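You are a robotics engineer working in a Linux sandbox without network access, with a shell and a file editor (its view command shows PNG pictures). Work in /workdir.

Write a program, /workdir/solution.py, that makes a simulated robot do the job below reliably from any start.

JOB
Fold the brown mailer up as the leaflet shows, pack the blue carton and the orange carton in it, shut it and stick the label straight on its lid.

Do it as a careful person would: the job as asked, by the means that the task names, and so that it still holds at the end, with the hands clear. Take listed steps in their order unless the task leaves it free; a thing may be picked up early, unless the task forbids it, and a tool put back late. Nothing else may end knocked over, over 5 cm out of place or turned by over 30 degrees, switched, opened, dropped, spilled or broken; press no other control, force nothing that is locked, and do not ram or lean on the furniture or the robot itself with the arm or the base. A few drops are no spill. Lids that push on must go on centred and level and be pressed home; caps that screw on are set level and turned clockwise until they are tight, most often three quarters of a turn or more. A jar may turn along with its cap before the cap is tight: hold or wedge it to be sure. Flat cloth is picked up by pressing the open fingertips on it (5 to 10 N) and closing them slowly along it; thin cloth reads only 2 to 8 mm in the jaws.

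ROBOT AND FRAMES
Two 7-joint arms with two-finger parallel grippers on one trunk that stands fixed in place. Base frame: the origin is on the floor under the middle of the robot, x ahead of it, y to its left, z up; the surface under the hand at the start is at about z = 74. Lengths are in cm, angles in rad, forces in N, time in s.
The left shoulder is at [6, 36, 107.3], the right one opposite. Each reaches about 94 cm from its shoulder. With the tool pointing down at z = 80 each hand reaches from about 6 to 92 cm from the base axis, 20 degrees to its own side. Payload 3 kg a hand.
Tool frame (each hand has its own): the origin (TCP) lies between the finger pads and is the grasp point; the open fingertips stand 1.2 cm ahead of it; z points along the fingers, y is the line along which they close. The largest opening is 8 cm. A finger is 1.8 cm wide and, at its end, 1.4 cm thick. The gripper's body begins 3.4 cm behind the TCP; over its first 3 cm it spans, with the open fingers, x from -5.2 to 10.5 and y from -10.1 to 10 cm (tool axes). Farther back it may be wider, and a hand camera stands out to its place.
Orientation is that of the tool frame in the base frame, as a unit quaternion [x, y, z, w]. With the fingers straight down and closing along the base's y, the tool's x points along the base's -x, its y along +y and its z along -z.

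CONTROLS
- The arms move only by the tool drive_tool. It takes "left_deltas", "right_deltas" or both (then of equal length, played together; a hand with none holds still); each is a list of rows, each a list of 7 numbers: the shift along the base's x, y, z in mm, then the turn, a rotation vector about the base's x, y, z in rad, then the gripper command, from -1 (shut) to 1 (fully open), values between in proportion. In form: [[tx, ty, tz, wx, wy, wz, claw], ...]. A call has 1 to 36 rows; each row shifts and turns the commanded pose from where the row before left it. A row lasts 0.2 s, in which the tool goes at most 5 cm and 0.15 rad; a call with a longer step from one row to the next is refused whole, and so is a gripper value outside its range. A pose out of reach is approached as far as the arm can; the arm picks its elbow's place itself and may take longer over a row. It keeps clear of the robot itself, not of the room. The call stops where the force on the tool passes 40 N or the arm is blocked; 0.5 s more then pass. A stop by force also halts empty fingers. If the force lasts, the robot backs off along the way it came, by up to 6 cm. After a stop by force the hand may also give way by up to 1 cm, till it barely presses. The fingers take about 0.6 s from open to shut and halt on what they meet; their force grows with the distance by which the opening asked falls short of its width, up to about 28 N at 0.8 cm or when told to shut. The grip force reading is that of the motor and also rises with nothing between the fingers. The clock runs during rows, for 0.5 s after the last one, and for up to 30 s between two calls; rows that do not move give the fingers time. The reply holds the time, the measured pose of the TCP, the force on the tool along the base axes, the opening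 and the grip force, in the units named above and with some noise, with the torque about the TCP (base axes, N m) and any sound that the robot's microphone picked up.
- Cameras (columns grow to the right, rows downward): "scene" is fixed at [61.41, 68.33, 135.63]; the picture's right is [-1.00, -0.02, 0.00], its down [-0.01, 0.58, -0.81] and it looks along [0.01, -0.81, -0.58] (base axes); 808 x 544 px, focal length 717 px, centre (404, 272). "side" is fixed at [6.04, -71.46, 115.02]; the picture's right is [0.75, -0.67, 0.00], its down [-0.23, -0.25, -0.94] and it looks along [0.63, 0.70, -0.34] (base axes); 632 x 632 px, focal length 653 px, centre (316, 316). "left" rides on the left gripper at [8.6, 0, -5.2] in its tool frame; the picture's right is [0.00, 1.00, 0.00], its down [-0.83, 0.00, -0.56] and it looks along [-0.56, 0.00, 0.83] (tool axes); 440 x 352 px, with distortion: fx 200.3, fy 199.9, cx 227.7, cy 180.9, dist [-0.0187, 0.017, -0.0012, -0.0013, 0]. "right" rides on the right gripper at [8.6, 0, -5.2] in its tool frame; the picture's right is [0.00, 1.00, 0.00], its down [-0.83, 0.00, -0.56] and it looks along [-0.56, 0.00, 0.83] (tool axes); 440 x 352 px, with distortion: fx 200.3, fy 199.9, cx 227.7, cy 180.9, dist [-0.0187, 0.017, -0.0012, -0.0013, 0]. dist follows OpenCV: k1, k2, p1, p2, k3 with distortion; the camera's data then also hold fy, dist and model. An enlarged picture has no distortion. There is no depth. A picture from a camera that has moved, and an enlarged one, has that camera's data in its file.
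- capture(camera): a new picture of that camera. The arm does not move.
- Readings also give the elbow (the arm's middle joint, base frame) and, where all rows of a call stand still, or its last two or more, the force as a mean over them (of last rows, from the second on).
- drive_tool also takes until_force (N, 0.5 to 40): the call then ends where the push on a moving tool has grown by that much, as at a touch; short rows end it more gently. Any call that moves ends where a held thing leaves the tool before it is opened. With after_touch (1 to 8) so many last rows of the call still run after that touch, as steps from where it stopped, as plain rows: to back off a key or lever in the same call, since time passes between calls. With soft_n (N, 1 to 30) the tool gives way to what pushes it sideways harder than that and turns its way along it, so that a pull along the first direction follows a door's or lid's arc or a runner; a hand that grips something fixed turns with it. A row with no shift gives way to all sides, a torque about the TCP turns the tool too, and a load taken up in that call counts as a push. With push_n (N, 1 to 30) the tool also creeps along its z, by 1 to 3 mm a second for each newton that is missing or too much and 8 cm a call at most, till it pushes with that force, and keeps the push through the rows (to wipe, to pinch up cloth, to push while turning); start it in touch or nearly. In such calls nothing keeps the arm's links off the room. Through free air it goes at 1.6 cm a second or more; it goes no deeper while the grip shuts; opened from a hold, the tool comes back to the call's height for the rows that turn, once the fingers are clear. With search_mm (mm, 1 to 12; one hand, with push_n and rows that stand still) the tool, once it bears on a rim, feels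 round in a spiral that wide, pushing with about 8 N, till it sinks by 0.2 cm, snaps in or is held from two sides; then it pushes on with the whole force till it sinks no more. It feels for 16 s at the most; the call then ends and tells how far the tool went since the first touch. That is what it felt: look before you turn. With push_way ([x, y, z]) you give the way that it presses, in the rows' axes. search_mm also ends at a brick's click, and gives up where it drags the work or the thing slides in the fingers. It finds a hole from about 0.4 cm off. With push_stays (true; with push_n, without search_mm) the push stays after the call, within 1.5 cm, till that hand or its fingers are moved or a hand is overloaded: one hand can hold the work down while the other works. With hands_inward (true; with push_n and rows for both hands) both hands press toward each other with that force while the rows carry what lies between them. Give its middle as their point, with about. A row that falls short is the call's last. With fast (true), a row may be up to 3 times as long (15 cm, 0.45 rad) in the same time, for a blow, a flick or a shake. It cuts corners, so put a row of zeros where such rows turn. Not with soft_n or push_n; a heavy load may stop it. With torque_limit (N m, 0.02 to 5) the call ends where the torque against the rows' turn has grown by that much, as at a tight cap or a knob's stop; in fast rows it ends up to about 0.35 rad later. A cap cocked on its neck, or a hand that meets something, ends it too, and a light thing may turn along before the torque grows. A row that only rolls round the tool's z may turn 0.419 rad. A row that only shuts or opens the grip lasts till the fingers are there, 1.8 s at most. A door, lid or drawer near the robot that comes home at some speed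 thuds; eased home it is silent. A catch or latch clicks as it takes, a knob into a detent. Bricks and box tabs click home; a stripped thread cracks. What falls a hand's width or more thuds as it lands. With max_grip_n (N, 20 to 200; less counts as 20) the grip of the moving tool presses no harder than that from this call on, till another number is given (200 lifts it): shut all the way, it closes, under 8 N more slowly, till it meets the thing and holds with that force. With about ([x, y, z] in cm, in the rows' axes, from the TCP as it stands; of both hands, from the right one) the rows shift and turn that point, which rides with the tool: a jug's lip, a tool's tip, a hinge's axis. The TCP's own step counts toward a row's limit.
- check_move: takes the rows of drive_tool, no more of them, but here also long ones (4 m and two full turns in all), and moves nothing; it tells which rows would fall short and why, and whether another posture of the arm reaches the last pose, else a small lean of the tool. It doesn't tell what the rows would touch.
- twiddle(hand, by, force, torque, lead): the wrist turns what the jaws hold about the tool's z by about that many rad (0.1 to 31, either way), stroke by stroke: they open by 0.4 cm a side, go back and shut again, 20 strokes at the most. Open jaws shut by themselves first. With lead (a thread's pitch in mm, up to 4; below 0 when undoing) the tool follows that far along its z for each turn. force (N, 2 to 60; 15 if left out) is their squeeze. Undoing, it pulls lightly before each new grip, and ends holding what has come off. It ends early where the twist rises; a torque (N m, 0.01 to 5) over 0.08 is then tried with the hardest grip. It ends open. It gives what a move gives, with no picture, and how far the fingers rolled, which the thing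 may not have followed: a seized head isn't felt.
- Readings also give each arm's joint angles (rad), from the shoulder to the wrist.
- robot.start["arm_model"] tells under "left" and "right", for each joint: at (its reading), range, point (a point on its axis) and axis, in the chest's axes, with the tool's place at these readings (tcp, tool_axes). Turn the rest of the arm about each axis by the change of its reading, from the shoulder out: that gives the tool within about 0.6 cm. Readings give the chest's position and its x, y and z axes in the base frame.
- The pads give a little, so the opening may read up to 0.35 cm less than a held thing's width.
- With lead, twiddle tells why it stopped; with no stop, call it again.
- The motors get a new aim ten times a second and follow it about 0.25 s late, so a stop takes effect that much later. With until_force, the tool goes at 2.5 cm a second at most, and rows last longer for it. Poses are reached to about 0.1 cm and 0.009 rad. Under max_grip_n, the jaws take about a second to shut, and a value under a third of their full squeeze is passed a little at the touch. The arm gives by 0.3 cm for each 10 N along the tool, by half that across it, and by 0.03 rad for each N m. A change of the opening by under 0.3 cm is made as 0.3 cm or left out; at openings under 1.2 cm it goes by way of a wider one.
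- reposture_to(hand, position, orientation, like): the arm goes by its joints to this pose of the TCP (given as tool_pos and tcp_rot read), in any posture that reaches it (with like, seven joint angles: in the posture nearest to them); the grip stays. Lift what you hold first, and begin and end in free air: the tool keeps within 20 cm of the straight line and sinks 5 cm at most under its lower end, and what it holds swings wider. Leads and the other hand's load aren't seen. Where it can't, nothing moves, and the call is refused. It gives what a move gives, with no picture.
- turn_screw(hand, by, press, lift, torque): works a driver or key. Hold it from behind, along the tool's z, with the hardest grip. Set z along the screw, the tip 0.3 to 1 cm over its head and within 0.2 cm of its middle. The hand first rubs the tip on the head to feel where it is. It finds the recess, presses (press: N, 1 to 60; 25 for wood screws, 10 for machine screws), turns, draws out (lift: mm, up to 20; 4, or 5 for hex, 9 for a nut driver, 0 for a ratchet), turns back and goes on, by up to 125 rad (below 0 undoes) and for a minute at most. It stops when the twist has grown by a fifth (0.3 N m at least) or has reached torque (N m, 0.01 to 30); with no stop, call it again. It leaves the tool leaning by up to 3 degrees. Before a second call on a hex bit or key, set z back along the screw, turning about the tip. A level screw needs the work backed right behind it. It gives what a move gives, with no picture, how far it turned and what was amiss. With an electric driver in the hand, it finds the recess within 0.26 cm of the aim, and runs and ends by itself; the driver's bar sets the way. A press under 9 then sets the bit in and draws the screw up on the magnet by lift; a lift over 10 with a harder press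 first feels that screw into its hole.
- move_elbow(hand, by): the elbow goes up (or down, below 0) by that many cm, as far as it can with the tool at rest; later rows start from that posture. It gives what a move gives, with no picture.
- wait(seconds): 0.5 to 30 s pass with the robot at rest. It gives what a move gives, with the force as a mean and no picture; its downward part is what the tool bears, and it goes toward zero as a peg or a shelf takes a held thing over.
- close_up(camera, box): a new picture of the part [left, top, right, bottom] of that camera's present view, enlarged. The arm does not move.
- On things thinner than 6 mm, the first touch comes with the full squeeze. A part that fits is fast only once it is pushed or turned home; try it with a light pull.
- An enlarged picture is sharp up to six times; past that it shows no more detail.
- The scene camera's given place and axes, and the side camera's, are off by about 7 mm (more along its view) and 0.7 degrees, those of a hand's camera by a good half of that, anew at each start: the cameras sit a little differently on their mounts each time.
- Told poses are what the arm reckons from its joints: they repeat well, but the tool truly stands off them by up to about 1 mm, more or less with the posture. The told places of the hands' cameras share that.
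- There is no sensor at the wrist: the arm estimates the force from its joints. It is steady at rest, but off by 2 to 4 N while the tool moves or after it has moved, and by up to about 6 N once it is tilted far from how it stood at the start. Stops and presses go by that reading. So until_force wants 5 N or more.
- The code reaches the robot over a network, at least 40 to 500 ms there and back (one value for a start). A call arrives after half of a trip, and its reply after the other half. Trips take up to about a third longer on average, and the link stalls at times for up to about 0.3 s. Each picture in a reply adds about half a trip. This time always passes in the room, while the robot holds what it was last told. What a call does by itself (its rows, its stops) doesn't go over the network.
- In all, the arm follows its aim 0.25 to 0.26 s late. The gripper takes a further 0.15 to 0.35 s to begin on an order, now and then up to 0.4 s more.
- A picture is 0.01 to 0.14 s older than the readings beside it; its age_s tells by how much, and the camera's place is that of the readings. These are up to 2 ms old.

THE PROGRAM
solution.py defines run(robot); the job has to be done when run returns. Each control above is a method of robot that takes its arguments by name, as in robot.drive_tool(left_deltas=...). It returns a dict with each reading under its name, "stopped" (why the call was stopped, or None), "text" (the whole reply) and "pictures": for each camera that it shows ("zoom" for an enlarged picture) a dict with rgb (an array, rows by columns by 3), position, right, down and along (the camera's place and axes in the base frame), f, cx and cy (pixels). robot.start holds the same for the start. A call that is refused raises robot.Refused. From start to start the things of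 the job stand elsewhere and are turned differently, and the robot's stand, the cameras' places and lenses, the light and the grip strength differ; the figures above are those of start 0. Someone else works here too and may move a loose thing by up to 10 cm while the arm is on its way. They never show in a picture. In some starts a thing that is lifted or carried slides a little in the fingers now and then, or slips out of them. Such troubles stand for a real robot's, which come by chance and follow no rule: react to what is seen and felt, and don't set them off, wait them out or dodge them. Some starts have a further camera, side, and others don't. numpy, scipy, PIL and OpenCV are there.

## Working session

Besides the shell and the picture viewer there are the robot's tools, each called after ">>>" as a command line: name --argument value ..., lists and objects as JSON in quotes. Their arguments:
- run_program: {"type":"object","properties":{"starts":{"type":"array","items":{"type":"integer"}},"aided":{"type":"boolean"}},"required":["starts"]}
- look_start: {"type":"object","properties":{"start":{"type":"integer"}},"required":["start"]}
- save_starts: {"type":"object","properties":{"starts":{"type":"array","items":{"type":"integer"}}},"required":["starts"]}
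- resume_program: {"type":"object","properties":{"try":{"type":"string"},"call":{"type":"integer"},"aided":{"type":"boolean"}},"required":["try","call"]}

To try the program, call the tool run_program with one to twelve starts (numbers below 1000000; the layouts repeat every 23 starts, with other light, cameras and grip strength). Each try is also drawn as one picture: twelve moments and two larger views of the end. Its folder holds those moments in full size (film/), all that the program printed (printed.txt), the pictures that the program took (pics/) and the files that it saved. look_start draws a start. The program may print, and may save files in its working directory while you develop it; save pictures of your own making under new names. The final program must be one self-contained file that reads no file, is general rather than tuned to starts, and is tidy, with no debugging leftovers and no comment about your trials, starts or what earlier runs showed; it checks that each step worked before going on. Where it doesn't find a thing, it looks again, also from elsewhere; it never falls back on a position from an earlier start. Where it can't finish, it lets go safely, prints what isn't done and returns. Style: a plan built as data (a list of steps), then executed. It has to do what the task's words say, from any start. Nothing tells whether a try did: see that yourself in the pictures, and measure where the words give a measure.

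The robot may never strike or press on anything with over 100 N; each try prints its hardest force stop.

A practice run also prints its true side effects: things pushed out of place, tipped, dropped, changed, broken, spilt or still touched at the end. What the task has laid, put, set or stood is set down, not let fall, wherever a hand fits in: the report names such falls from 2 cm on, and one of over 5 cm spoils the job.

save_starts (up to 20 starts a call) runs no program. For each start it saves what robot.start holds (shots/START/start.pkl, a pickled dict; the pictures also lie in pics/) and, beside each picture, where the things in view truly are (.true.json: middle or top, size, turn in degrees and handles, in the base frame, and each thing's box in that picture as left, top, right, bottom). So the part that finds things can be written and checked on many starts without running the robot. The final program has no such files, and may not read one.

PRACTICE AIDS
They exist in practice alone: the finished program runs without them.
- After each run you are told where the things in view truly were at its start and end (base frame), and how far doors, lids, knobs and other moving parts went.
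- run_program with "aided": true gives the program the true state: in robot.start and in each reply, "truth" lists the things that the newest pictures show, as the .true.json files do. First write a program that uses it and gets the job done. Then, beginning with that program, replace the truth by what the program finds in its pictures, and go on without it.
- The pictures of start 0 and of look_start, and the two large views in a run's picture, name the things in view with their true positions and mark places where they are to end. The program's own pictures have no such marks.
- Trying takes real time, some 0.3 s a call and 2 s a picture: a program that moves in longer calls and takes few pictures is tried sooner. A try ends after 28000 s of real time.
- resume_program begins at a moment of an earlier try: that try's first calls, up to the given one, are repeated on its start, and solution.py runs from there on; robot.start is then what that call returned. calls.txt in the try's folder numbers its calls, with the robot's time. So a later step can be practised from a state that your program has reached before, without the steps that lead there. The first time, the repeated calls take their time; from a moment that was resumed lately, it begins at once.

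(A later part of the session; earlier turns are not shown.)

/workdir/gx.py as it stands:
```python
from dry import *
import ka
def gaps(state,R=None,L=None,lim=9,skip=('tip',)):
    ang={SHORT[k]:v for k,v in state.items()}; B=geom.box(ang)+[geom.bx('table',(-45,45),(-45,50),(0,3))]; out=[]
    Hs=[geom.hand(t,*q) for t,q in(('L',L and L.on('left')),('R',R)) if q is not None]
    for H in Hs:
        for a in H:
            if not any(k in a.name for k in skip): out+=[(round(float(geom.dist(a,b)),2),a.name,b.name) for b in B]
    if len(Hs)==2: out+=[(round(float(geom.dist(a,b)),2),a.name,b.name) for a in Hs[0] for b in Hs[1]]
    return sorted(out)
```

```bash
cd /workdir && cat src/p4.py && cat src/p6.py
```

```text
# ---------------------------------------------------------------- finding things

CELL = 0.5
GRID = np.dstack(np.meshgrid(np.arange(25, 115, CELL), np.arange(-70, 60, CELL), indexing="ij"))
STAMP = np.dstack(np.meshgrid(*[np.arange(-48, 48.1, CELL)] * 2, indexing="ij"))


def from_above(views, colour, height):
    """For each cell of a level plane, how many of the views see this colour there."""
    points = np.dstack([GRID, np.full(GRID.shape[:2], height)])
    votes = np.zeros(GRID.shape[:2], np.float32)
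    for view in views:
        pixels = view.project(points)
        votes += view.holds(pixels) & (sample(view.mask(colour).astype(np.float32), pixels) > 0.5)
    return votes


def footprint(solids, grid=GRID):
    mask = np.zeros(grid.shape[:2], np.uint8)
    for corners in solids:
        cells = np.round((corners[:, :2] - grid[0, 0])[:, ::-1] / CELL * 16).astype(np.int32)
        cv2.fillConvexPoly(mask, cv2.convexHull(cells), 1, shift=4)
    return mask > 0


def covered(evidence, solids_of, yaw):
    """For each cell, the sum of the evidence under a shape that stands there."""
    stamp = footprint(solids_of(dict(x=0, y=0, z=0, yaw=yaw)), STAMP)
    margin = min(np.argwhere(stamp).min(), len(stamp) - 1 - np.argwhere(stamp).max())
    stamp = stamp[margin:len(stamp) - margin, margin:len(stamp) - margin].astype(np.float32)
    return cv2.filter2D(evidence.astype(np.float32), -1, stamp, borderType=cv2.BORDER_CONSTANT)


def best_place(layers, yaws, z):
    """The state in which the layers' shapes cover the most of their evidence, and its area."""
    scores = np.array([sum(covered(*layer, yaw) for layer in layers) for yaw in yaws])
    turn, *cell = np.unravel_index(scores.argmax(), scores.shape)
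    x, y = GRID[tuple(cell)]
    return dict(x=x, y=y, z=z, yaw=yaws[turn]), scores.max() * CELL ** 2


def value_at(layer, points):
    return sample(layer.astype(np.float32), (points[..., :2] - GRID[0, 0])[..., ::-1] / CELL)


def closed(mask, size):
    return cv2.morphologyEx(mask.astype(np.uint8), cv2.MORPH_CLOSE, np.ones((size, size))) > 0


def find_table(views, z):
    """The cells of the table top, and the x of its front edge."""
    green = ndimage.binary_opening(from_above(views, "table", z) > 0)
    fronts = GRID[green.argmax(0), 0, 0][green.sum(0) * CELL > 10]
    if len(fronts) * CELL < 30:
        raise Trouble("the table is not in sight")
    edge = np.percentile(fronts, 35) - CELL / 2
    strip = GRID[green & (GRID[..., 0] > edge + 1) & (GRID[..., 0] < edge + 12)]
    right, left = np.percentile(strip[:, 1], [0.5, 99.5])
    return (GRID[..., 0] > edge) & (GRID[..., 1] > right) & (GRID[..., 1] < left), edge


def find_mailer(views, state, swing):
    """Roughly where the mailer is, folded as in this state and turned by up to swing from it."""
    card, table = (from_above(views, colour, state["z"]).clip(0, 1) for colour in ("card", "table"))
    place, area = best_place([(card - table, lambda place: mailer_solids({**state, **place}))],
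                             state["yaw"] + steps(-swing, swing, 5), state["z"])
    if area < 90:
        raise Trouble("the mailer is not in sight")
    return {**state, **place, "yaw": wrap(place["yaw"])}


def likeness(views):
    """The function that scores a mailer's state: card where it has panels, each evenly lit."""
    layers = []
    for view in views:
        card = view.mask("card")
        gain = np.where(ndimage.binary_dilation(card), 1, np.where(view.mask("table"), -1, -0.5))
        layers.append((view, card, gain, np.log(view.hsv[..., 2] + 0.02)))

    def score(state):
        solids, total = mailer_solids(state), 0.0
        for view, card, gain, brightness in layers:
            panels = view.render(solids)
            drawn = panels > 0
            numbers, shades = panels[drawn & card], brightness[drawn & card]
            means = np.bincount(numbers, shades) / np.bincount(numbers).clip(1)
            total += gain[drawn].sum() - (4 * (shades - means[numbers]) ** 2).clip(0, 0.7).sum()
        return total

    return score


def mount_errors(views, hand_error):
    return {(view.camera, i): hand_error * (1 if view.camera in HANDS else 2) for view in views for i in range(6)}


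def fit_mailer(views, state, loose, reaches=(12, 8, 5, 3, 2, 2)):
    """The state refined on the mailer's outline, and the share of the outline that matches."""
    spread = dict(x=1, y=1, yaw=4, **dict.fromkeys(loose, 6)) | mount_errors(views, 0.1)
    fit, match = fit_outline(views, [view.mask("card") for view in views], mailer_solids, state, spread, reaches)
    return {name: fit[name] for name in state}, match


def track_mailer(views, expected, loose):
    """The state that is most like the pictures, where only the pose and the loose folds may differ."""
    score, state = likeness(views), expected

    def merit(trial):
        return score(trial) - sum(min(abs(trial[name] - expected[name]), 40) for name in loose)

    def best(changes):
        return max([state] + [{**state, **change} for change in changes], key=merit)

    def shifts(offsets):
        return [dict(x=state["x"] + x, y=state["y"] + y, yaw=state["yaw"] + 5 * turn) for x, y, turn in offsets]

    state = best([fit_mailer(views, state, loose)[0], *shifts(product(steps(-8, 8, 4), repeat=3))])
    for stride in (1.5, 0.8, 0.4):
        for _ in range(3):
            state = best(shifts(np.vstack([np.eye(3), -np.eye(3)]) * stride))
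        state = best([fit_mailer(views, state, loose)[0]])
        for side in HANDS:
            if f"{side} outer" in loose:
                state = best({f"{side} outer": outer, f"{side} top": bend, f"{side} inner": bend}
                             for outer, bend in product((0, 30, 60, 90), repeat=2))
        for name in loose:
            state = best({name: angle} for angle in np.arange(-30 + 8 * stride, 105, 12))
        state = best([fit_mailer(views, state, loose)[0]])
    return fit_mailer(views, state, loose, (4, 3, 2, 2))


def fit_carton(views, state, spread):
    regions = [closed(~(view.mask("table") | view.mask("card")), 5) for view in views]
    return fit_outline(views, regions, block(*CARTON), state, spread, (10, 6, 4, 3, 3))


def find_carton(views, colour, z, within):
    """Where this carton lies: an island of its size and colour among the given cells."""
    covered_up = from_above(views, "table", z + CARTON[2]) == 0
    tinted = (from_above(views, colour, z + CARTON[2] / 2) > 0) & within
    island = covered_up & within & (ndimage.distance_transform_edt(~tinted) * CELL < 4)
    apron = block(CARTON[0] + 5, CARTON[1] + 5, 0)
    layers = [(island + 0.4 * covered_up, block(*CARTON)), (-0.4 * covered_up, apron)]
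    state, area = best_place(layers, range(-90, 90, 10), z)
    if area < 12:
        raise Trouble(f"the {colour} carton is not in sight")
    return fit_carton(views, state, dict(x=1.5, y=1.5, yaw=15))[0]


def find_packed(views, colour, box):
    """The middle of a carton that lies in the mailer, in the mailer's frame."""
    tinted = closed(from_above(views, colour, box["z"] + CARD + CARTON[2]) > 0, 3)
    floor = footprint(mailer_solids(box)[:1])
    state, _ = best_place([(tinted & floor, block(*CARTON))], [box["yaw"]], box["z"])
    return Frame(**box).local_point(Frame(**state).origin)


def area_seen(views, colour, box, outline, height):
    """How much of this colour shows within a level outline of the mailer's frame, in square cm."""
    cells = footprint([Frame(**box).point(prism(outline, 0, 0))])
    return ((from_above(views, colour, box["z"] + height) > 0) & cells).sum() * CELL ** 2


def feeder_top(label):
    """The top of the feeder on which a label lies, its front end overhanging."""
    return [Frame(**label).point(prism(rectangle(-6, 6, FEEDER_EDGE, 10.45), 0, 0))]


def find_label(views, z, within):
    """Where the label lies on its feeder, searching the given cells."""
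    top = z + FEEDER_HEIGHT
    white, dark, green = (from_above(views, c, top) * within for c in ("white", "dark", "table"))
    layers = [(3 * white - dark - green, block(*LABEL, 0)), (dark - 2 * white - green, feeder_top)]
    state, area = best_place(layers, range(-180, 180, 6), top)
    if area < 40:
        raise Trouble("the label is not in sight")
    return state


def find_label_near(view, label):
    """The exact place of a label that is seen from close by, if it still lies on its feeder."""
    z, near = label["z"] - FEEDER_HEIGHT, np.linalg.norm(GRID - [label["x"], label["y"]], axis=2) < 14
    label, _ = fit_outline([view], [ndimage.binary_fill_holes(view.mask("white"))], block(*LABEL, 0),
                           find_label([view], z, near), dict(x=1, y=1, yaw=6), (14, 8, 5, 3, 3))
    return label if area_seen([view], "white", label, rectangle(-2.5, 2.5, -3.75, 3.75), 0) > 20 else None

# ---------------------------------------------------------------- hand poses for the folds
# All in the mailer's frame and for the right hand. A fold is 0 when flat and 90 when upright.

FLOOR_EDGE = 5.42
LID_HINGE = vec(0, 5.42, 5.43)
OUTER, INNER = -1, 1


def stance(yaw=0, out=0, back=0):
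    """A downward hand, camera in front at yaw 0 and outside at 90, leaning out and back."""
    return about(Z, 90) * attitude(yaw, back, -out)


def fingertips(gap, fingers=(OUTER, INNER), thickness=1.35):
    """The corners of these fingers' end blocks, in the tool frame."""
    return np.array([(x, finger * (gap / 2 + y), z) for finger in fingers
                     for x in (-0.9, 0.9) for y in (0, thickness) for z in (-0.4, 1.2)])


def touching(point, normal, rot, gap=0, corners=None, soft=0.3):
    """The pose in which the foremost of these corners rest on a plane, near the point."""
    corners = rot.apply(fingertips(gap) if corners is None else corners)
    heights = corners @ normal
    weights = np.exp((heights.min() - heights) / soft)
    contact = weights @ corners / weights.sum()
    return Pose(point - contact + normal * (contact @ normal - heights.min()), rot, gap)


def on_wall(end, fold, x, reach):
    """A point on the outside of the front (end -1) or back (end 1) wall, and its normal."""
    c, s = cos_sin(fold)
    normal = vec(0, end * s, -c)
    return vec(x, end * (FLOOR_EDGE + reach * c), CARD / 2 + reach * s) + normal * CARD / 2, normal


def on_lid(fold, x, reach, inward=0):
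    c, s = cos_sin(fold)
    return LID_HINGE + vec(x, -reach * s - inward * c, reach * c - inward * s)


def on_card(x, y, rot):
    """Open fingertips on a panel that lies flat."""
    return touching(vec(x, y, CARD), Z, rot, 8)


HOME = Pose(vec(24, 0, 20), stance(90, out=20), 8)
SIDEWAYS = stance(-90, out=68)
ON_FLOOR = on_card(0, -0.8, stance(back=-8))
ON_FLAP = on_card(17, 0, stance(90, out=24))


def ramp(fold):
    """Closed fingers that raise the overhanging front wall from below."""
    lean = np.interp(fold, [40, 110], [25, 35])
    rot = stance(back=-lean)
    if fold < 90 - lean:
        depth = np.interp(fold, [0, 60], [2.2, 1.5])
        return Pose(on_wall(-1, fold, 3, 5.28)[0] - rot.apply([-0.9, 0, 1.2 - depth]), rot, 0)
    return touching(*on_wall(-1, fold, 3, np.interp(fold, [65, 110], [4.05, 4.2])), rot)


def wall_grip(x, fold=88, out=0):
    """Fingers shut on the front wall."""
    c, s = cos_sin(fold)
    return Pose(vec(x, -FLOOR_EDGE - 4 * c, CARD / 2 + 4 * s),
                about(X, 90 - fold) * stance(90, out), 0)


SIDE_GRIP = wall_grip(6, out=24)


def behind_lid(fold):
    """Closed fingers that raise the back wall, first by the lid's wing, then close to the lid's hinge."""
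    x, reach, swing, out, yaw = (np.interp(fold, [55, 90, 110, 125, 146], values) for values in (
        [10.4, 10, 8, 7, 6.5], [11.9, 11, 9, 7.6, 6.5], [0, 20, 30, 35, 40], [68, 65, 50, 42, 30], [-90, -50, -22, -5, 28]))
    return touching(*on_wall(1, fold, x, reach), about(Z, swing) * stance(yaw, out))


def over_back_wall(fold):
    """The same fingers on the back wall itself, once it leans far over."""
    return touching(*on_wall(1, fold, 5.5, 4.4), behind_lid(146).rot)


def on_ear(end, fold, wall):
    """A finger that sweeps the front (end -1) or back (end 1) ear inward, the hand winding past the lid's wing."""
    wall = np.interp(fold, [0, 25, 75, 105, 150], [wall, 90, 88, wall + 2, wall])
    (cw, sw), (c, s) = cos_sin(wall), cos_sin(fold)
    up, inward = vec(0, end * cw, sw), vec(0, -end * sw, cw)
    along, normal = c * X + s * inward, s * X - c * inward
    if end < 0:
        rot, gap, corners = stance(0, 17, -3), 0, fingertips(0)
        reach, height = 3.6, np.interp(fold, [30, 105, 150], [1.7, 2.6, 2.2])
    else:
        yaw, out, ahead, reach, height = (np.interp(fold, [-30, 0, 25, 55, 100, 145], values) for values in (
            [78, 68, 50, 33, 20, 13], [31, 29, 24, 15, 10, 10], [6, 11, 19, 18, 16, 18],
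            [4, 4, 3.8, 3.6, 3.6, 3.6], [2.6, 2.6, 2.4, 2.2, 2.2, 2.2]))
        rot, gap, corners = stance(yaw, out, -ahead), 8, fingertips(8, [OUTER])
    point = vec(8.55, end * FLOOR_EDGE, CARD / 2) + (height + 0.7) * up + reach * along
    pose = touching(point + normal * CARD / 2, normal, rot, gap, corners, 0.6)
    return pose.level(height - CARD / 2 - rot.apply(corners)[:, 2].min())


def on_flap(turn, reach, y):
    """A point on the outside of the inner wall, once that has turned so far, and its normal."""
    def heading(angle):
        c, s = cos_sin(angle)
        return vec(c, 0, s)

    outer, normal = min(turn, 90), heading(turn - 90)
    crease = vec(8.87, y, CARD / 2) + 5.2 * heading(outer) + 0.76 * heading((outer + turn) / 2)
    return crease + reach * heading(turn) + normal * CARD / 2, normal


def flap_hook(turn):
    """The outer finger under the side flap, raising it and bending it over the ears."""
    rot = stance(out=np.interp(turn, [0, 65, 110, 180], [42, 22, 18, 20]))
    gap = np.interp(turn, [30, 90], [4.5, 2.2])
    reach = np.interp(turn, [0, 90, 130, 180], [3.7, 3.8, 3.6, 3.1])
    return touching(*on_flap(turn, reach, -0.6), rot, gap, fingertips(gap, [OUTER], 0.7))


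def flap_roll(turn):
    """The inner finger rolls the inner wall down while the outer one backs the outer wall."""
    rot, gap = stance(out=np.interp(turn, [80, 120, 190, 250], [22, 14, 12, 0])), 3.0
    contact = on_flap(turn, np.interp(turn, [220, 260], [3.7, 3.05]), -0.4)
    for _ in range(6):
        pose = touching(*contact, rot, gap, fingertips(gap, [INNER]), 0.4)
        pad = (pose.at + rot.apply(fingertips(gap, [OUTER], 0.7)))[:, 0].min()
        gap = max(gap + np.interp(turn, [185, 220], [9.8, 9.1]) - pad, 4.6 if turn < 190 else 1.1)
    return pose


def astride_side(x, out, gap):
    """Fingers on both faces of a doubled side wall."""
    return Pose(vec(x, -0.4, 3.1), stance(out=out), gap)


def lid_nudge(way, lean):
    """Closed fingers that push the upright lid forward (way 1) or backward (-1) by its wing."""
    return touching(on_lid(way * lean, 9.7, 7.8, -way * CARD / 2),
                    on_lid(way * lean, 0, 0, -way) - LID_HINGE, stance(90, out=26))


def on_wing(fold):
    """The front finger of a sideways hand, sweeping the wing forward."""
    lid = np.interp(fold, [-5, 10, 70, 100, 130], [-5, 5, 2, -6, -10])
    c, s = cos_sin(fold)
    normal = s * X - c * (on_lid(lid, 0, 0, 1) - LID_HINGE)
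    point = on_lid(lid, 7.75 + 3.2 * c, 6.6, 3.2 * s) + normal * CARD / 2
    return touching(point, normal, SIDEWAYS, 7, fingertips(7, [OUTER]), 0.5)


def wing_squeeze(gap):
    """Both fingers squeeze the folded wing against the lid."""
    return Pose(vec(6.1, on_lid(-6, 0, 6.6, (gap - CARD) / 2)[1], on_wing(140).at[2]), SIDEWAYS, gap)


def on_tuck(lid, fold, reach):
    """A point on the outside of the tuck flap, and its normal."""
    c, s = cos_sin(lid + fold)
    normal = vec(0, c, s)
    return on_lid(lid, 0, 10.45) + reach * vec(0, -s, c) + normal * CARD / 2, normal


def tuck_grip(lid, fold):
    """Fingers shut on the tuck flap, their tips near its crease."""
    point, normal = on_tuck(lid, fold, 1.7)
    return Pose(point - normal * CARD / 2 - X, stance(90, back=-lid - fold), 0)


def on_tuck_edge(lid, fold):
    """The palm on the tuck flap's free edge."""
    rot = stance(90, back=-np.interp(fold, [20, 90], [0, 10]))
    return Pose(on_tuck(lid, fold, 4.7)[0] + vec(-1, 0.6, 0) + 3.55 * rot.apply(Z), rot, 8)


def steer(lid, fold, lean=None):
    """The front fingertip on the tuck flap, the back one on the lid or, with lean, above it."""
    tip = on_tuck(lid, fold, 2.7)[0]
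    span = on_lid(lid, 0, 5, -CARD / 2) - tip
    lean = math.degrees(math.atan2(-span[2], span[1])) if lean is None else lean
    gap, (c, s) = np.linalg.norm(span), cos_sin(lean)
    return Pose(tip + vec(-1, gap / 2 * c + 1.2 * s, 1.2 * c - gap / 2 * s), stance(90, back=lean), gap)


def lid_push(lid):
    """The back fingertip alone pushes the lid down."""
    return Pose(on_lid(lid, -1, 5, -CARD / 2) + vec(0, -4, 1.2), stance(90), 8)


BACKSTOP = touching(vec(5.3, 5.57, 4.1), Y, about(Z, 22) * SIDEWAYS, soft=0.1)


def label_pinch(slope, gap):
    """In the label's frame: the lower finger raises its overhanging end to this slope."""
    c, s = cos_sin(slope)
    lean = about(X, 33)
    end = vec(0, FEEDER_EDGE, 0) + (LABEL[1] / 2 + FEEDER_EDGE) * vec(0, -c, s)
    return Pose(end + lean.apply(Y) * gap / 2, lean * stance(-90), gap)


def label_laying(share, x, hang, lean=38):
    """The label's free end touches the shut lid at share 0; at 1 it lies on it."""
    c, s = cos_sin(lean)
    top, clearance = LID_HINGE[2] + CARD / 2, 1.2 * c + 1.35 * s + 0.15
    end = LABEL[1] / 2 - 0.2
    first = vec(x, end - hang * s, top + hang * c)
    last = vec(x, end - hang + clearance / c * (1 - s), top + clearance)
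    return Pose(first + (last - first) * share, about(X, lean) * stance(90), 0)


def dab(x, y):
    """Closed fingers that come from the back and side and rest on the shut lid."""
    return touching(vec(x, y, LID_HINGE[2] + CARD / 2), Z, about(Z, 35) * stance(90, out=52))
```

```bash
cd /workdir && cat src/p1.py src/p2.py && cat b.py && cat dev.py
```

```text
"""Fold a mailer box, pack two cartons in it, shut it and stick a label on its lid.

Lengths are in cm, angles in degrees. Most hand poses are written in the frame of
the thing that is worked on. The mailer's frame has its origin on the table under
the middle of the floor panel, x to the right along the long side, y toward the
lid and z up. Poses are written for the right hand and mirrored for the left one.
"""
import math
import re
from collections import namedtuple
from contextlib import suppress
from functools import partial
from itertools import product

import cv2
import numpy as np
from scipy import ndimage
from scipy.spatial.transform import Rotation

HANDS = ("left", "right")
SIGN = {"left": -1, "right": 1}
OTHER = {"left": "right", "right": "left"}
X, Y, Z = np.eye(3)


class Trouble(Exception):
    """A step did not come out as it should."""


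# ---------------------------------------------------------------- frames and poses

def vec(*values):
    return np.array(values, float)


def cos_sin(angle):
    return math.cos(math.radians(angle)), math.sin(math.radians(angle))


def wrap(angle, period=360):
    return (angle + period / 2) % period - period / 2


def about(axis, angle):
    return Rotation.from_rotvec(np.asarray(axis) * math.radians(angle))


def steps(first, last, stride):
    """Evenly spaced values from first to last, at most a stride apart."""
    return np.linspace(first, last, 1 + max(1, math.ceil(abs(last - first) / stride)))


def is_near(state, place, along, across, turned):
    return (abs(state["x"] - place["x"]) < along and abs(state["y"] - place["y"]) < across
            and abs(wrap(state["yaw"] - place["yaw"])) < turned)


def attitude(yaw=0, lean_x=0, lean_y=0):
    """A downward hand turned by yaw, its wrist leaning toward the base's x and y."""
    lean = Rotation.from_rotvec(np.radians([-lean_y, lean_x, 0]))
    return lean * about(Z, yaw) * about(Y, 180)


def yaw_and_lean(hand, rot):
    """The arguments of attitude, with the yaw on the branch this hand's wrist can take."""
    up = -rot.apply(Z)
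    across = math.hypot(up[0], up[1])
    lean = up[:2] / max(across, 1e-12) * math.degrees(math.atan2(across, up[2]))
    ahead = -(Rotation.from_rotvec(np.radians([lean[1], -lean[0], 0])) * rot).apply(X)
    middle = 65 * SIGN[hand]
    return vec(middle + wrap(math.degrees(math.atan2(ahead[1], ahead[0])) - middle), *lean)


class Pose(namedtuple("Pose", "at rot gap")):
    """Place and orientation of the tool, and the opening of its fingers."""

    def shifted(self, x=0, y=0, z=0):
        return self._replace(at=self.at + vec(x, y, z))

    def level(self, z):
        return self._replace(at=vec(self.at[0], self.at[1], z))

    def opened(self, gap):
        return self._replace(gap=gap)

    def turned(self, turn, pivot):
        return Pose(pivot + turn.apply(self.at - pivot), turn * self.rot, self.gap)

    def on(self, hand):
        """A right-hand pose as it is for this hand."""
        if hand == "right":
            return self
        flip = np.diag([-1.0, 1, 1])
        rot = Rotation.from_matrix(flip @ self.rot.as_matrix() @ np.diag([1.0, -1, 1]))
        return Pose(flip @ self.at, rot, self.gap)


class Frame:
    """An upright frame, given by the x, y, z and yaw of a thing's state."""

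    def __init__(self, x, y, z, yaw, **_):
        self.origin, self.turn = vec(x, y, z), about(Z, yaw)

    def point(self, points):
        return self.origin + self.turn.apply(points)

    def local_point(self, points):
        return self.turn.inv().apply(points - self.origin)

    def pose(self, pose):
        return Pose(self.point(pose.at), self.turn * pose.rot, pose.gap)

    def local_pose(self, pose):
        return Pose(self.local_point(pose.at), self.turn.inv() * pose.rot, pose.gap)


# ---------------------------------------------------------------- shapes of the things

CARD = 0.3
CARTON = (4.6, 6.8, 2.2)
LABEL = (5.0, 7.5)
FEEDER_HEIGHT = 7.5
FEEDER_EDGE = -1.35  # where the feeder begins under the label

Panel = namedtuple("Panel", "parent hinge axis corners")


def prism(outline, low, high):
    return np.array([(x, y, z) for z in (low, high) for x, y in outline], float)


def rectangle(left, right, front, back):
    return [(left, front), (right, front), (right, back), (left, back)]


def cut_blank():
    """The mailer's convex panels as they lie flat, each hinged to an earlier one."""
    panels = {}

    def add(name, parent, hinge, axis, outline):
        panels[name] = Panel(parent, vec(*hinge, CARD / 2), vec(*axis, 0), prism(outline, 0, CARD))

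    add("floor", None, (0, 0), (1, 0), rectangle(-8.87, 8.87, -5.42, 5.42))
    add("front", "floor", (0, -5.42), (-1, 0), rectangle(-8.55, 8.55, -10.7, -5.42))
    add("back", "floor", (0, 5.42), (1, 0), rectangle(-8.55, 8.55, 5.42, 10.7))
    add("lid", "back", (0, 10.7), (1, 0), rectangle(-7.75, 7.75, 10.7, 21.15))
    tuck = [(7.25, 21.15), (7.25, 23.6), (7.07, 24.5), (6.58, 25.23), (5.85, 25.72), (4.95, 25.9)]
    add("tuck", "lid", (0, 21.15), (1, 0), [(s * x, y) for s in (1, -1) for x, y in tuck])
    ear = [(8.55, 5.7), (13.15, 5.7), (13.55, 6.1), (13.55, 8.9), (11, 10.4), (8.55, 10.5)]
    wing = [(7.75, 20.65), (12.1, 19.05), (12.1, 15.5), (11.1, 13.6), (9.35, 11.6), (7.75, 10.8)]
    inner = [(14.83, -5.2), (20.1, -4.85), (20.1, 4.85), (14.83, 5.2)]
    for side, s in SIGN.items():
        for name, parent, hinge, outline in (
                ("front ear", "front", 8.55, [(x, -y) for x, y in ear]),
                ("back ear", "back", 8.55, ear),
                ("outer", "floor", 8.87, rectangle(8.87, 14.07, -5.55, 5.55)),
                ("top", f"{side} outer", 14.07, rectangle(14.07, 14.83, -5.2, 5.2)),
                ("inner", f"{side} top", 14.83, inner),
                ("wing", "lid", 7.75, wing)):
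            add(f"{side} {name}", parent, (s * hinge, 0), (0, -s), [(s * x, y) for x, y in outline])
    return panels


PANELS = cut_blank()


def mailer_solids(state):
    """The corners of every panel in the base frame; the state holds the folds by name."""
    frame = Frame(state["x"], state["y"], state["z"], state["yaw"])
    placed = {None: (frame.turn.as_matrix(), frame.origin)}
    solids = []
    for name, panel in PANELS.items():
        turn, origin = placed[panel.parent]
        fold = cv2.Rodrigues(panel.axis * math.radians(state.get(name, 0)))[0]
        turn, origin = turn @ fold, origin + turn @ (panel.hinge - fold @ panel.hinge)
        placed[name] = turn, origin
        solids.append(panel.corners @ turn.T + origin)
    return solids


def block(width, length, height):
    """The solids function of a plain block that stands on its frame's origin."""
    corners = prism(rectangle(-width / 2, width / 2, -length / 2, length / 2), 0, height)
    return lambda state: [Frame(**state).point(corners)]


"""b.py [final] | [upto=N] [truth=0] [from=RUNDIR:STEP] [extra=file]"""
import sys,glob,base64,pickle,zlib,py_compile
src=''.join(open(f).read() for f in sorted(glob.glob('src/p*.py')))
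cfg={}; extra=''
for a in sys.argv[1:]:
    if a=='final': cfg=None; break
    k,v=a.split('=',1)
    if k=='from':
        d,n=v.split(':'); d=glob.glob(f'runs/{d}*'); assert len(d)==1,d
        raw=open(f'{d[0]}/state_{int(n):02d}.pk','rb').read(); cfg['state']=base64.b64encode(raw).decode(); print('resume',d[0][5:],'call',pickle.loads(zlib.decompress(raw))['n'])
    elif k=='extra': extra=open(v).read()
    elif k=='after': cfg[k]=v
    else: cfg[k]=int(v)
if cfg is not None: src+=f'\nCFG={cfg!r}\n'+open('dev.py').read()+extra
open('solution.py','w').write(src); py_compile.compile('solution.py',doraise=True)

# ======================================================== development hooks (never in the final file)
import pickle, base64, zlib, sys, time, traceback
np.set_printoptions(precision=2, suppress=True, linewidth=220)
TRACE = open('trace.pk', 'wb')
LOG = open('log.txt', 'w', buffering=1)
def log(*a): print(*a, file=LOG)
LONG = {'front': 'front wall', 'back': 'back wall', 'lid': 'lid', 'tuck': 'tuck flap'}
SHORT = {'front': 'fw', 'back': 'bw', 'lid': 'l', 'tuck': 'tf'}
for _s in HANDS:
    for _k, _v, _a in (('front ear',) * 2 + ('fe',), ('back ear',) * 2 + ('be',), ('outer', 'outer wall', 'o'), ('top', 'wall top', 't'), ('inner', 'inner wall', 'i'), ('wing', 'lid wing', 'w')):
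        LONG[f'{_s} {_k}'] = f'{_s} {_v}'; SHORT[f'{_s} {_k}'] = _s[0].upper() + _a
class Spy:
    def __init__(s, robot):
        s.r, s.start, s.Refused, s.n, s.truth, s.said, s.pics = robot, robot.start, robot.Refused, 0, {}, {}, []
        s.note(robot.start)
    def note(s, r):
        s.t = r.get('t', getattr(s, 't', 0))
        for t in r.get('truth') or []: s.truth[t['name'].replace('brown mailer ', '')] = dict(t, t=s.t)
    def folds(s): return {k: s.truth[v]['now'] for k, v in LONG.items() if v in s.truth}
    def state(s, name, z=74):
        t = s.truth[name]; return dict(x=t['centre'][0], y=t['centre'][1], z=z, yaw=t['yaw'])
    def __getattr__(s, name):
        f = getattr(s.r, name)
        def g(**kw):
            s.n += 1; fr = sys._getframe(1); where = []
            while fr:
                if isinstance(fr.f_locals.get('self'), Job) and fr.f_code.co_name not in ('move', 'capture', '<listcomp>', '<dictcomp>'): where.append(f'{fr.f_code.co_name}:{fr.f_lineno}')
                fr = fr.f_back
            try: r = f(**kw)
            except s.Refused as e: log(s.n, 'REFUSED', where[:2], e); raise
            s.note(r); txt = ''
            pickle.dump(dict(n=s.n, where=where, kw=kw, r={k: v for k, v in r.items() if k not in ('pictures', 'truth', 'text')}), TRACE); TRACE.flush()
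            if name in ('capture', 'close_up'): s.pics.append((kw['camera'], next(iter(r['pictures'].values())), s.n))
            else:
                for h in HANDS:
                    if h + '_deltas' in kw or kw.get('hand') == h or np.linalg.norm(r[h + '_ft_force']) > 8:
                        txt += f" {h[0].upper()}{np.round(r[h + '_ft_force']).astype(int).tolist()}w{r[h + '_grip_width']:.1f}".replace(', ', ',')
            now = {SHORT[k]: round(v) for k, v in s.folds().items()}
            for k, a in (('brown mailer', 'M'), ('blue carton', 'B'), ('orange carton', 'O'), ('label', 'Lb')):
                if k in s.truth:
                    m = s.truth[k]; now[a] = f"({m['centre'][0]},{m['centre'][1]},{m['centre'][2] - 74:.1f},{m['yaw']:.0f}" + (f",t{m['tilt']}" if m.get('tilt') else '') + ')'
            ch = ' '.join(f'{k}={v}' for k, v in now.items() if s.said.get(k, 0) != v); s.said = now
            short = [l for l in r['text'].split('\n') if 'out of reach' in l]
            if txt or ch or name not in ('capture', 'close_up'):
                log(f"{s.n} {s.t:.0f}s {'<'.join(where[:2])}{txt} {ch}", *([f"STOP {r['stopped']}"] if r['stopped'] else []), *short, *([f"HEARD {r['heard']}"] if r.get('heard') else []))
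            if r['stopped'] and ('its limit' in r['stopped'] or 'blocked' in r['stopped']) and CFG.get('stoppics', 1):
                for c in ('scene', 'side'):
                    with suppress(s.Refused): s.r.capture(camera=c); s.n += 1
            return r
        return g
def err(s, t, per=360): return vec(s['x'] - t['x'], s['y'] - t['y'], wrap(s['yaw'] - t['yaw'], per))
def save(name, **d): open(name, 'wb').write(zlib.compress(pickle.dumps(d), 1))

class Dev(Job):
    def dump(s, tag, **more):
        r = s.robot; save(f'{tag}_{r.n:03d}.pk', pics=r.pics, truth=r.truth, mounts=s.mounts, step=getattr(s, 'title', ''), reading={k: v for k, v in s.arms.reading.items() if k != 'pictures'}, **more); r.pics = []
    def capture(s, camera):
        t0 = s.robot.t; view = Job.capture(s, camera)
        if sys._getframe(1).f_code.co_name in ('pick_inside', 'find_again', 'see_label'): s.dump('cap', expected=dict(s.box), cartons=s.cartons, label=s.label, t0=t0, where=sys._getframe(1).f_code.co_name)
        return view
    def survey(s):
        try: Job.survey(s)
        finally: s.dump('survey')
        r = s.robot
        if 'brown mailer' in r.truth:
            log('SURVEY box', err(s.box, r.state('brown mailer')), *[err(s.cartons[c], r.state(c + ' carton'), 180) for c in s.cartons if c + ' carton' in r.truth], 'label', err(s.label, r.state('label')) if 'label' in r.truth else None)
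        log('  site', s.places['edge'], 'bench', s.places['bench']['x'])
    def confirm(s, *hands):
        r = s.robot; r.pics = []; expected = dict(s.box); t0 = r.t
        try: Job.confirm(s, *hands)
        finally:
            s.dump('conf', expected=expected, found=dict(s.box), t0=t0)
        if r.truth.get('brown mailer', {}).get('t', -1) >= t0:
            e = err(s.box, r.state('brown mailer'))
            if np.abs(e / [.3, .3, 1.5]).max() > 1: log('CONFIRM err', e)
            if CFG.get('truth', 0) and np.abs(e[:2]).max() > 1: raise Trouble('the mailer has moved')
    def look(s):
        r = s.robot; expected = dict(s.box); r.pics = []; t0 = r.t
        try: Job.look(s)
        finally:
            if CFG.get('scene', 1): s.capture('scene')
            s.dump('look', expected=expected, found=dict(s.box), t0=t0)
        if 'brown mailer' in r.truth:
            folds = {k: v for k, v in r.folds().items() if r.truth[LONG[k]]['t'] >= t0}; true = {**r.state('brown mailer'), **folds}
            def show(k): d = s.box.get(k, 0) - true[k]; return f"{SHORT[k]}={true[k]:.0f}" + (f"({d:+.0f})" if abs(d) > 4 and not CFG.get('truth', 0) else '')
            log('LOOK', f'{r.t:.0f}s err', err(s.box, true), ' '.join(show(k) for k in folds if abs(true[k] - s.shown.get(k, 0)) > 2.5 or abs(s.box.get(k, 0) - true[k]) > 6)); s.shown = {**s.shown, **folds}
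            if CFG.get('truth', 0): s.box.update(true)
        else: log('LOOK', f'{r.t:.0f}s', ' '.join(f'{SHORT.get(k, k)}={v:.{int(k in "xy")}f}' for k, v in s.box.items() if k not in s.locked and k != 'z' and (k in 'xy' or abs(v - s.shown.get(k, 0)) > 2.5))); s.shown = dict(s.box)
    shown = {}
    if CFG.get('truth', 0):
        def is_packed(s, c): return np.abs(Frame(**s.box).local_point(vec(*s.robot.truth[c + ' carton']['centre'])) - [0, 0, 1.4]).clip(0).dot([1 / 9, 1 / 5, 1]) < 1.3
        def label_is_on(s): return 'label' in s.robot.truth and np.linalg.norm(Frame(**s.box).local_point(vec(*s.robot.truth['label']['centre'])) - [3, 0, 5.6]) < 2
def run(robot):
    spy = Spy(robot)
    if 'left_tool_pos' not in spy.start: spy.start = {**robot.wait(seconds=.5), 'pictures': {}}
    job = Dev(spy); plan = make_plan(job); first = 0
    if 'state' in CFG:
        st = pickle.loads(zlib.decompress(base64.b64decode(CFG['state']))); first = st['step']; spy.n = st['n'] + 1; spy.truth = {**st['truth'], **spy.truth}
        spy.said = {}; job.__dict__.update(st['job']); job.clicks_before = dict.fromkeys(getattr(job, 'clicked', job.clicks_before), -1)
        if 'site' in st['job']: job.places = dict(edge=job.site, bench=job.bench, packing=job.bench, closing=job.closing); job.clicks_before = {h: -1 for h in job.clicked}; job.packed = set(list(CARTON_SLOTS)[:max(first - 12, 0)])
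        job.title = 'resume'; job.look()
        if 'after' in CFG: exec(CFG['after'], globals(), dict(job=job))
    for number, step in list(enumerate(plan))[first:CFG.get('upto', 99)]:
        job.title = step.title; log(f'== {number} {step.title} (call {spy.n})')
        save(f'state_{number:02d}.pk', step=number, n=spy.n, truth=spy.truth, job={k: v for k, v in job.__dict__.items() if k not in ('robot', 'arms', 'views')}, aim={h: tuple(p) for h, p in job.arms.aim.items()})
        try: carry_out(job, step._replace(tries=min(step.tries, CFG.get('tries', 99)) if step.tries <= 3 else step.tries))
        except Trouble as trouble:
            log('GAVE UP', step.title, trouble); print('GAVE UP', step.title, trouble); return
        except Exception: log(traceback.format_exc()); print('CRASH'); return
    save(f'state_{number + 1:02d}.pk', step=number + 1, n=spy.n, truth=spy.truth, job={k: v for k, v in job.__dict__.items() if k not in ('robot', 'arms', 'views')}, aim={h: tuple(p) for h, p in job.arms.aim.items()})
    log('END', spy.t); print('END')
_print = print
def print(*a, **k):
    if 'file' not in k: _print('PRINT', *a, file=LOG)
    if 'file' in k or not str(a[0]).startswith('Could'): _print(*a, **k)
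```

```bash
cd /workdir && ls runs | tail -14 && cat tr.py sl.py && python3 sl.py runs/085*297* 8 8 all | cut -c1-220 | head -60; cat t62.py; cat t52.py | head -60
```

```text
084_start274
084_start276
085_start277
085_start278
085_start279
085_start280
085_start281
085_start282
085_start283
085_start284
085_start285
085_start286
085_start287
085_start297
import pickle,glob,sys,numpy as np
np.set_printoptions(precision=2,suppress=True,linewidth=200)
def trace(run):
    f=open(glob.glob(f'runs/{run}*')[0]+'/trace.pk','rb'); out=[]
    while True:
        try: out.append(pickle.load(f))
        except EOFError: return out
if __name__=='__main__':
    import arms as AR
    for e in trace(sys.argv[1]):
        r=e['r']
        if 'left_joint angles' in r and int(sys.argv[2])<=e['n']<=int(sys.argv[3]):
            print(e['n'],e['where'][0],*[f"{h[0].upper()}{np.round(r[h+'_tool_pos']).astype(int)}{np.array(r[h+'_joint angles']).round(1)}" for h in('left','right')],AR.armarm(r['left_joint angles'],r['right_joint angles'])[0])
"""sl.py RUNDIR first last : log of steps first..last, lines with changes only"""
import re,sys
on=False
for l in open(f'runs/{sys.argv[1]}/log.txt'):
    if l.startswith('=='):
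        m=re.match(r'== (\d+)',l); on = m and int(sys.argv[2])<=int(m[1])<=int(sys.argv[3])
    l=re.sub(r'STOP stopped in row (\d+) \((\w)\w+ hand\): the force on the tool changed.*',r'touch',l.rstrip())
    l=re.sub(r'stopped in row (\d+) \((\w)\w+ hand\): the force on the tool passed.*',r'40N row\1 \2',l)
    l=re.sub(r'<\w+:\d+','',l); l=re.sub(r' \d+s ',' ',l,count=1)
    if on and (not l[0].isdigit() or '=' in l or 'STOP' in l or 'HEARD' in l or len(sys.argv)>4): print(l.replace('w8.0','').replace('w0.0','')[:170])
from dry import *
def home_q(h,p,q3):
    o=p.at[:2]-shoulder(h); b=math.atan2(o[1],o[0]); q=vec(SIGN[h]*b-q3,.2,q3,1.95,0,1,SIGN[h]*(b-math.radians(yaw_and_lean(h,p.rot)[0])))
    K=AR.KN[h]
    for _ in range(8):
        q,e=K.ik(p.at,p.rot,q); d=q3-q[2]; q[2]+=d; q[0]-=d
    return K.ik(p.at,p.rot,q)[0]
def follow(h,F,way,q):
    way=[F.pose(w.on(h)) for w in way]; Q=[];E=[]
    for a,c in zip(way,way[1:]):
        for t in steps(0,1,1/max(2,duration(h,a,c,15,42)/.2))[1:]:
            p=blend(h,a,c,t); q,e=AR.KN[h].ik(p.at,p.rot,q,n=12); Q.append(q); E.append(e)
    return np.array(Q),max(E)
if __name__=='__main__':
  h='right'
  for wp in (1,0):
   for q3 in (.3,0,-.3):
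    print('waypoint',wp,'q3',q3)
    for bx in (55,57,59):
        out=''
        for by in (-26,-20,-14,-8,-2,6,12):
            F=Frame(bx,by,74,-90); H=Frame(63,np.clip(by,-26,10),74,-90).pose(HOME); q=home_q(h,H,q3); s=on_ear(1,-30,79); f=on_ear(-1,-28,86)
            way=[F.local_pose(H)]+[Pose(vec(24, 6, 18), stance(30, 15), 8)]*wp+[s.shifted(4,0,9),s.shifted(x=4),s]+[on_ear(1,a,79) for a in steps(-12.5,150,12.5)]+[on_ear(1,78,79),on_ear(1,78,79).shifted(1,-1.5,7),f.shifted(0,-1,8),f]+[on_ear(-1,a,86) for a in steps(-28,145,24)]
            Q,e=follow(h,F,way,q); out+=f' | {by}: q5 {Q[:,4].max():.1f} q6 {Q[:,5].min():+.1f} e{e:.0f}'
        print(' ',bx,out)
from gx import *
from scipy.optimize import minimize
def st(b,l,e,w=10,fe=-13): return {'front':87,'back':b,'lid':l,'left back ear':-15,'right back ear':e,'right wing':w,'left front ear':-15,'right front ear':fe}
def pose(fold,yaw,out,back,reach=3.6,height=2.2,wall=89,gap=8):
    (cw, sw), (c, s) = cos_sin(wall), cos_sin(fold)
    up, inward = vec(0, cw, sw), vec(0, -sw, cw)
    along, normal = c * X + s * inward, s * X - c * inward
    rot=stance(yaw,out,-back); corners=fingertips(gap,[OUTER])
    point = vec(8.55, FLOOR_EDGE, CARD / 2) + (height + 0.7) * up + reach * along
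    p = touching(point + normal * CARD / 2, normal, rot, gap, corners, 0.6)
    return p.level(height - CARD / 2 - rot.apply(corners)[:, 2].min())
def gp(state,p,n=4):
    ang={SHORT[k]:v for k,v in state.items()}; B=[b for b in geom.box(ang) if b.name in('fw','bw','l','tf','rfe','rbe','row','rwt','riw','rlw','base')]+[geom.bx('table',(-45,45),(-45,50),(0,3))]
    out=[(round(float(geom.dist(a,b)),2),a.name,b.name) for a in geom.hand('R',*p) for b in B if not(a.name in('Rtip-','Rshin-') and b.name=='rbe')]
    return sorted(out)[:n]
if __name__=='__main__':
    print('present')
    for f in (-30,-15,0,12,25,40,55,85,110,130,150):
        print(f,gp(st(90,3,f),on_ear(1,f,88)))
    for f in (-30,-12,10,40):
      for x0 in ((62,29,13),(60,45,10),(85,45,0),(40,40,25)):
        def cost(v):
            g=[x[0] for x in gp(st(90,3,f),pose(f,*v[:3],reach=3.9,height=np.clip(v[3]/10,1.4,2.6)),8)]; return np.log(np.exp(-np.array(g)*5).sum())/5
        r=minimize(cost,[*x0,22],method='Nelder-Mead',options=dict(maxfev=130,initial_simplex=np.array([*x0,22])+np.r_[[np.zeros(4)],np.eye(4)*7]))
        print(f,r.x.round(0),gp(st(90,3,f),pose(f,*r.x[:3],reach=3.9,height=np.clip(r.x[3]/10,1.4,2.6))))Traceback (most recent call last):
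  File "/workdir/sl.py", line 4, in <module>
    for l in open(f'runs/{sys.argv[1]}/log.txt'):
             ~~~~^^^^^^^^^^^^^^^^^^^^^^^^^^^^^^^
FileNotFoundError: [Errno 2] No such file or directory: 'runs/runs/085_start297/log.txt'
```

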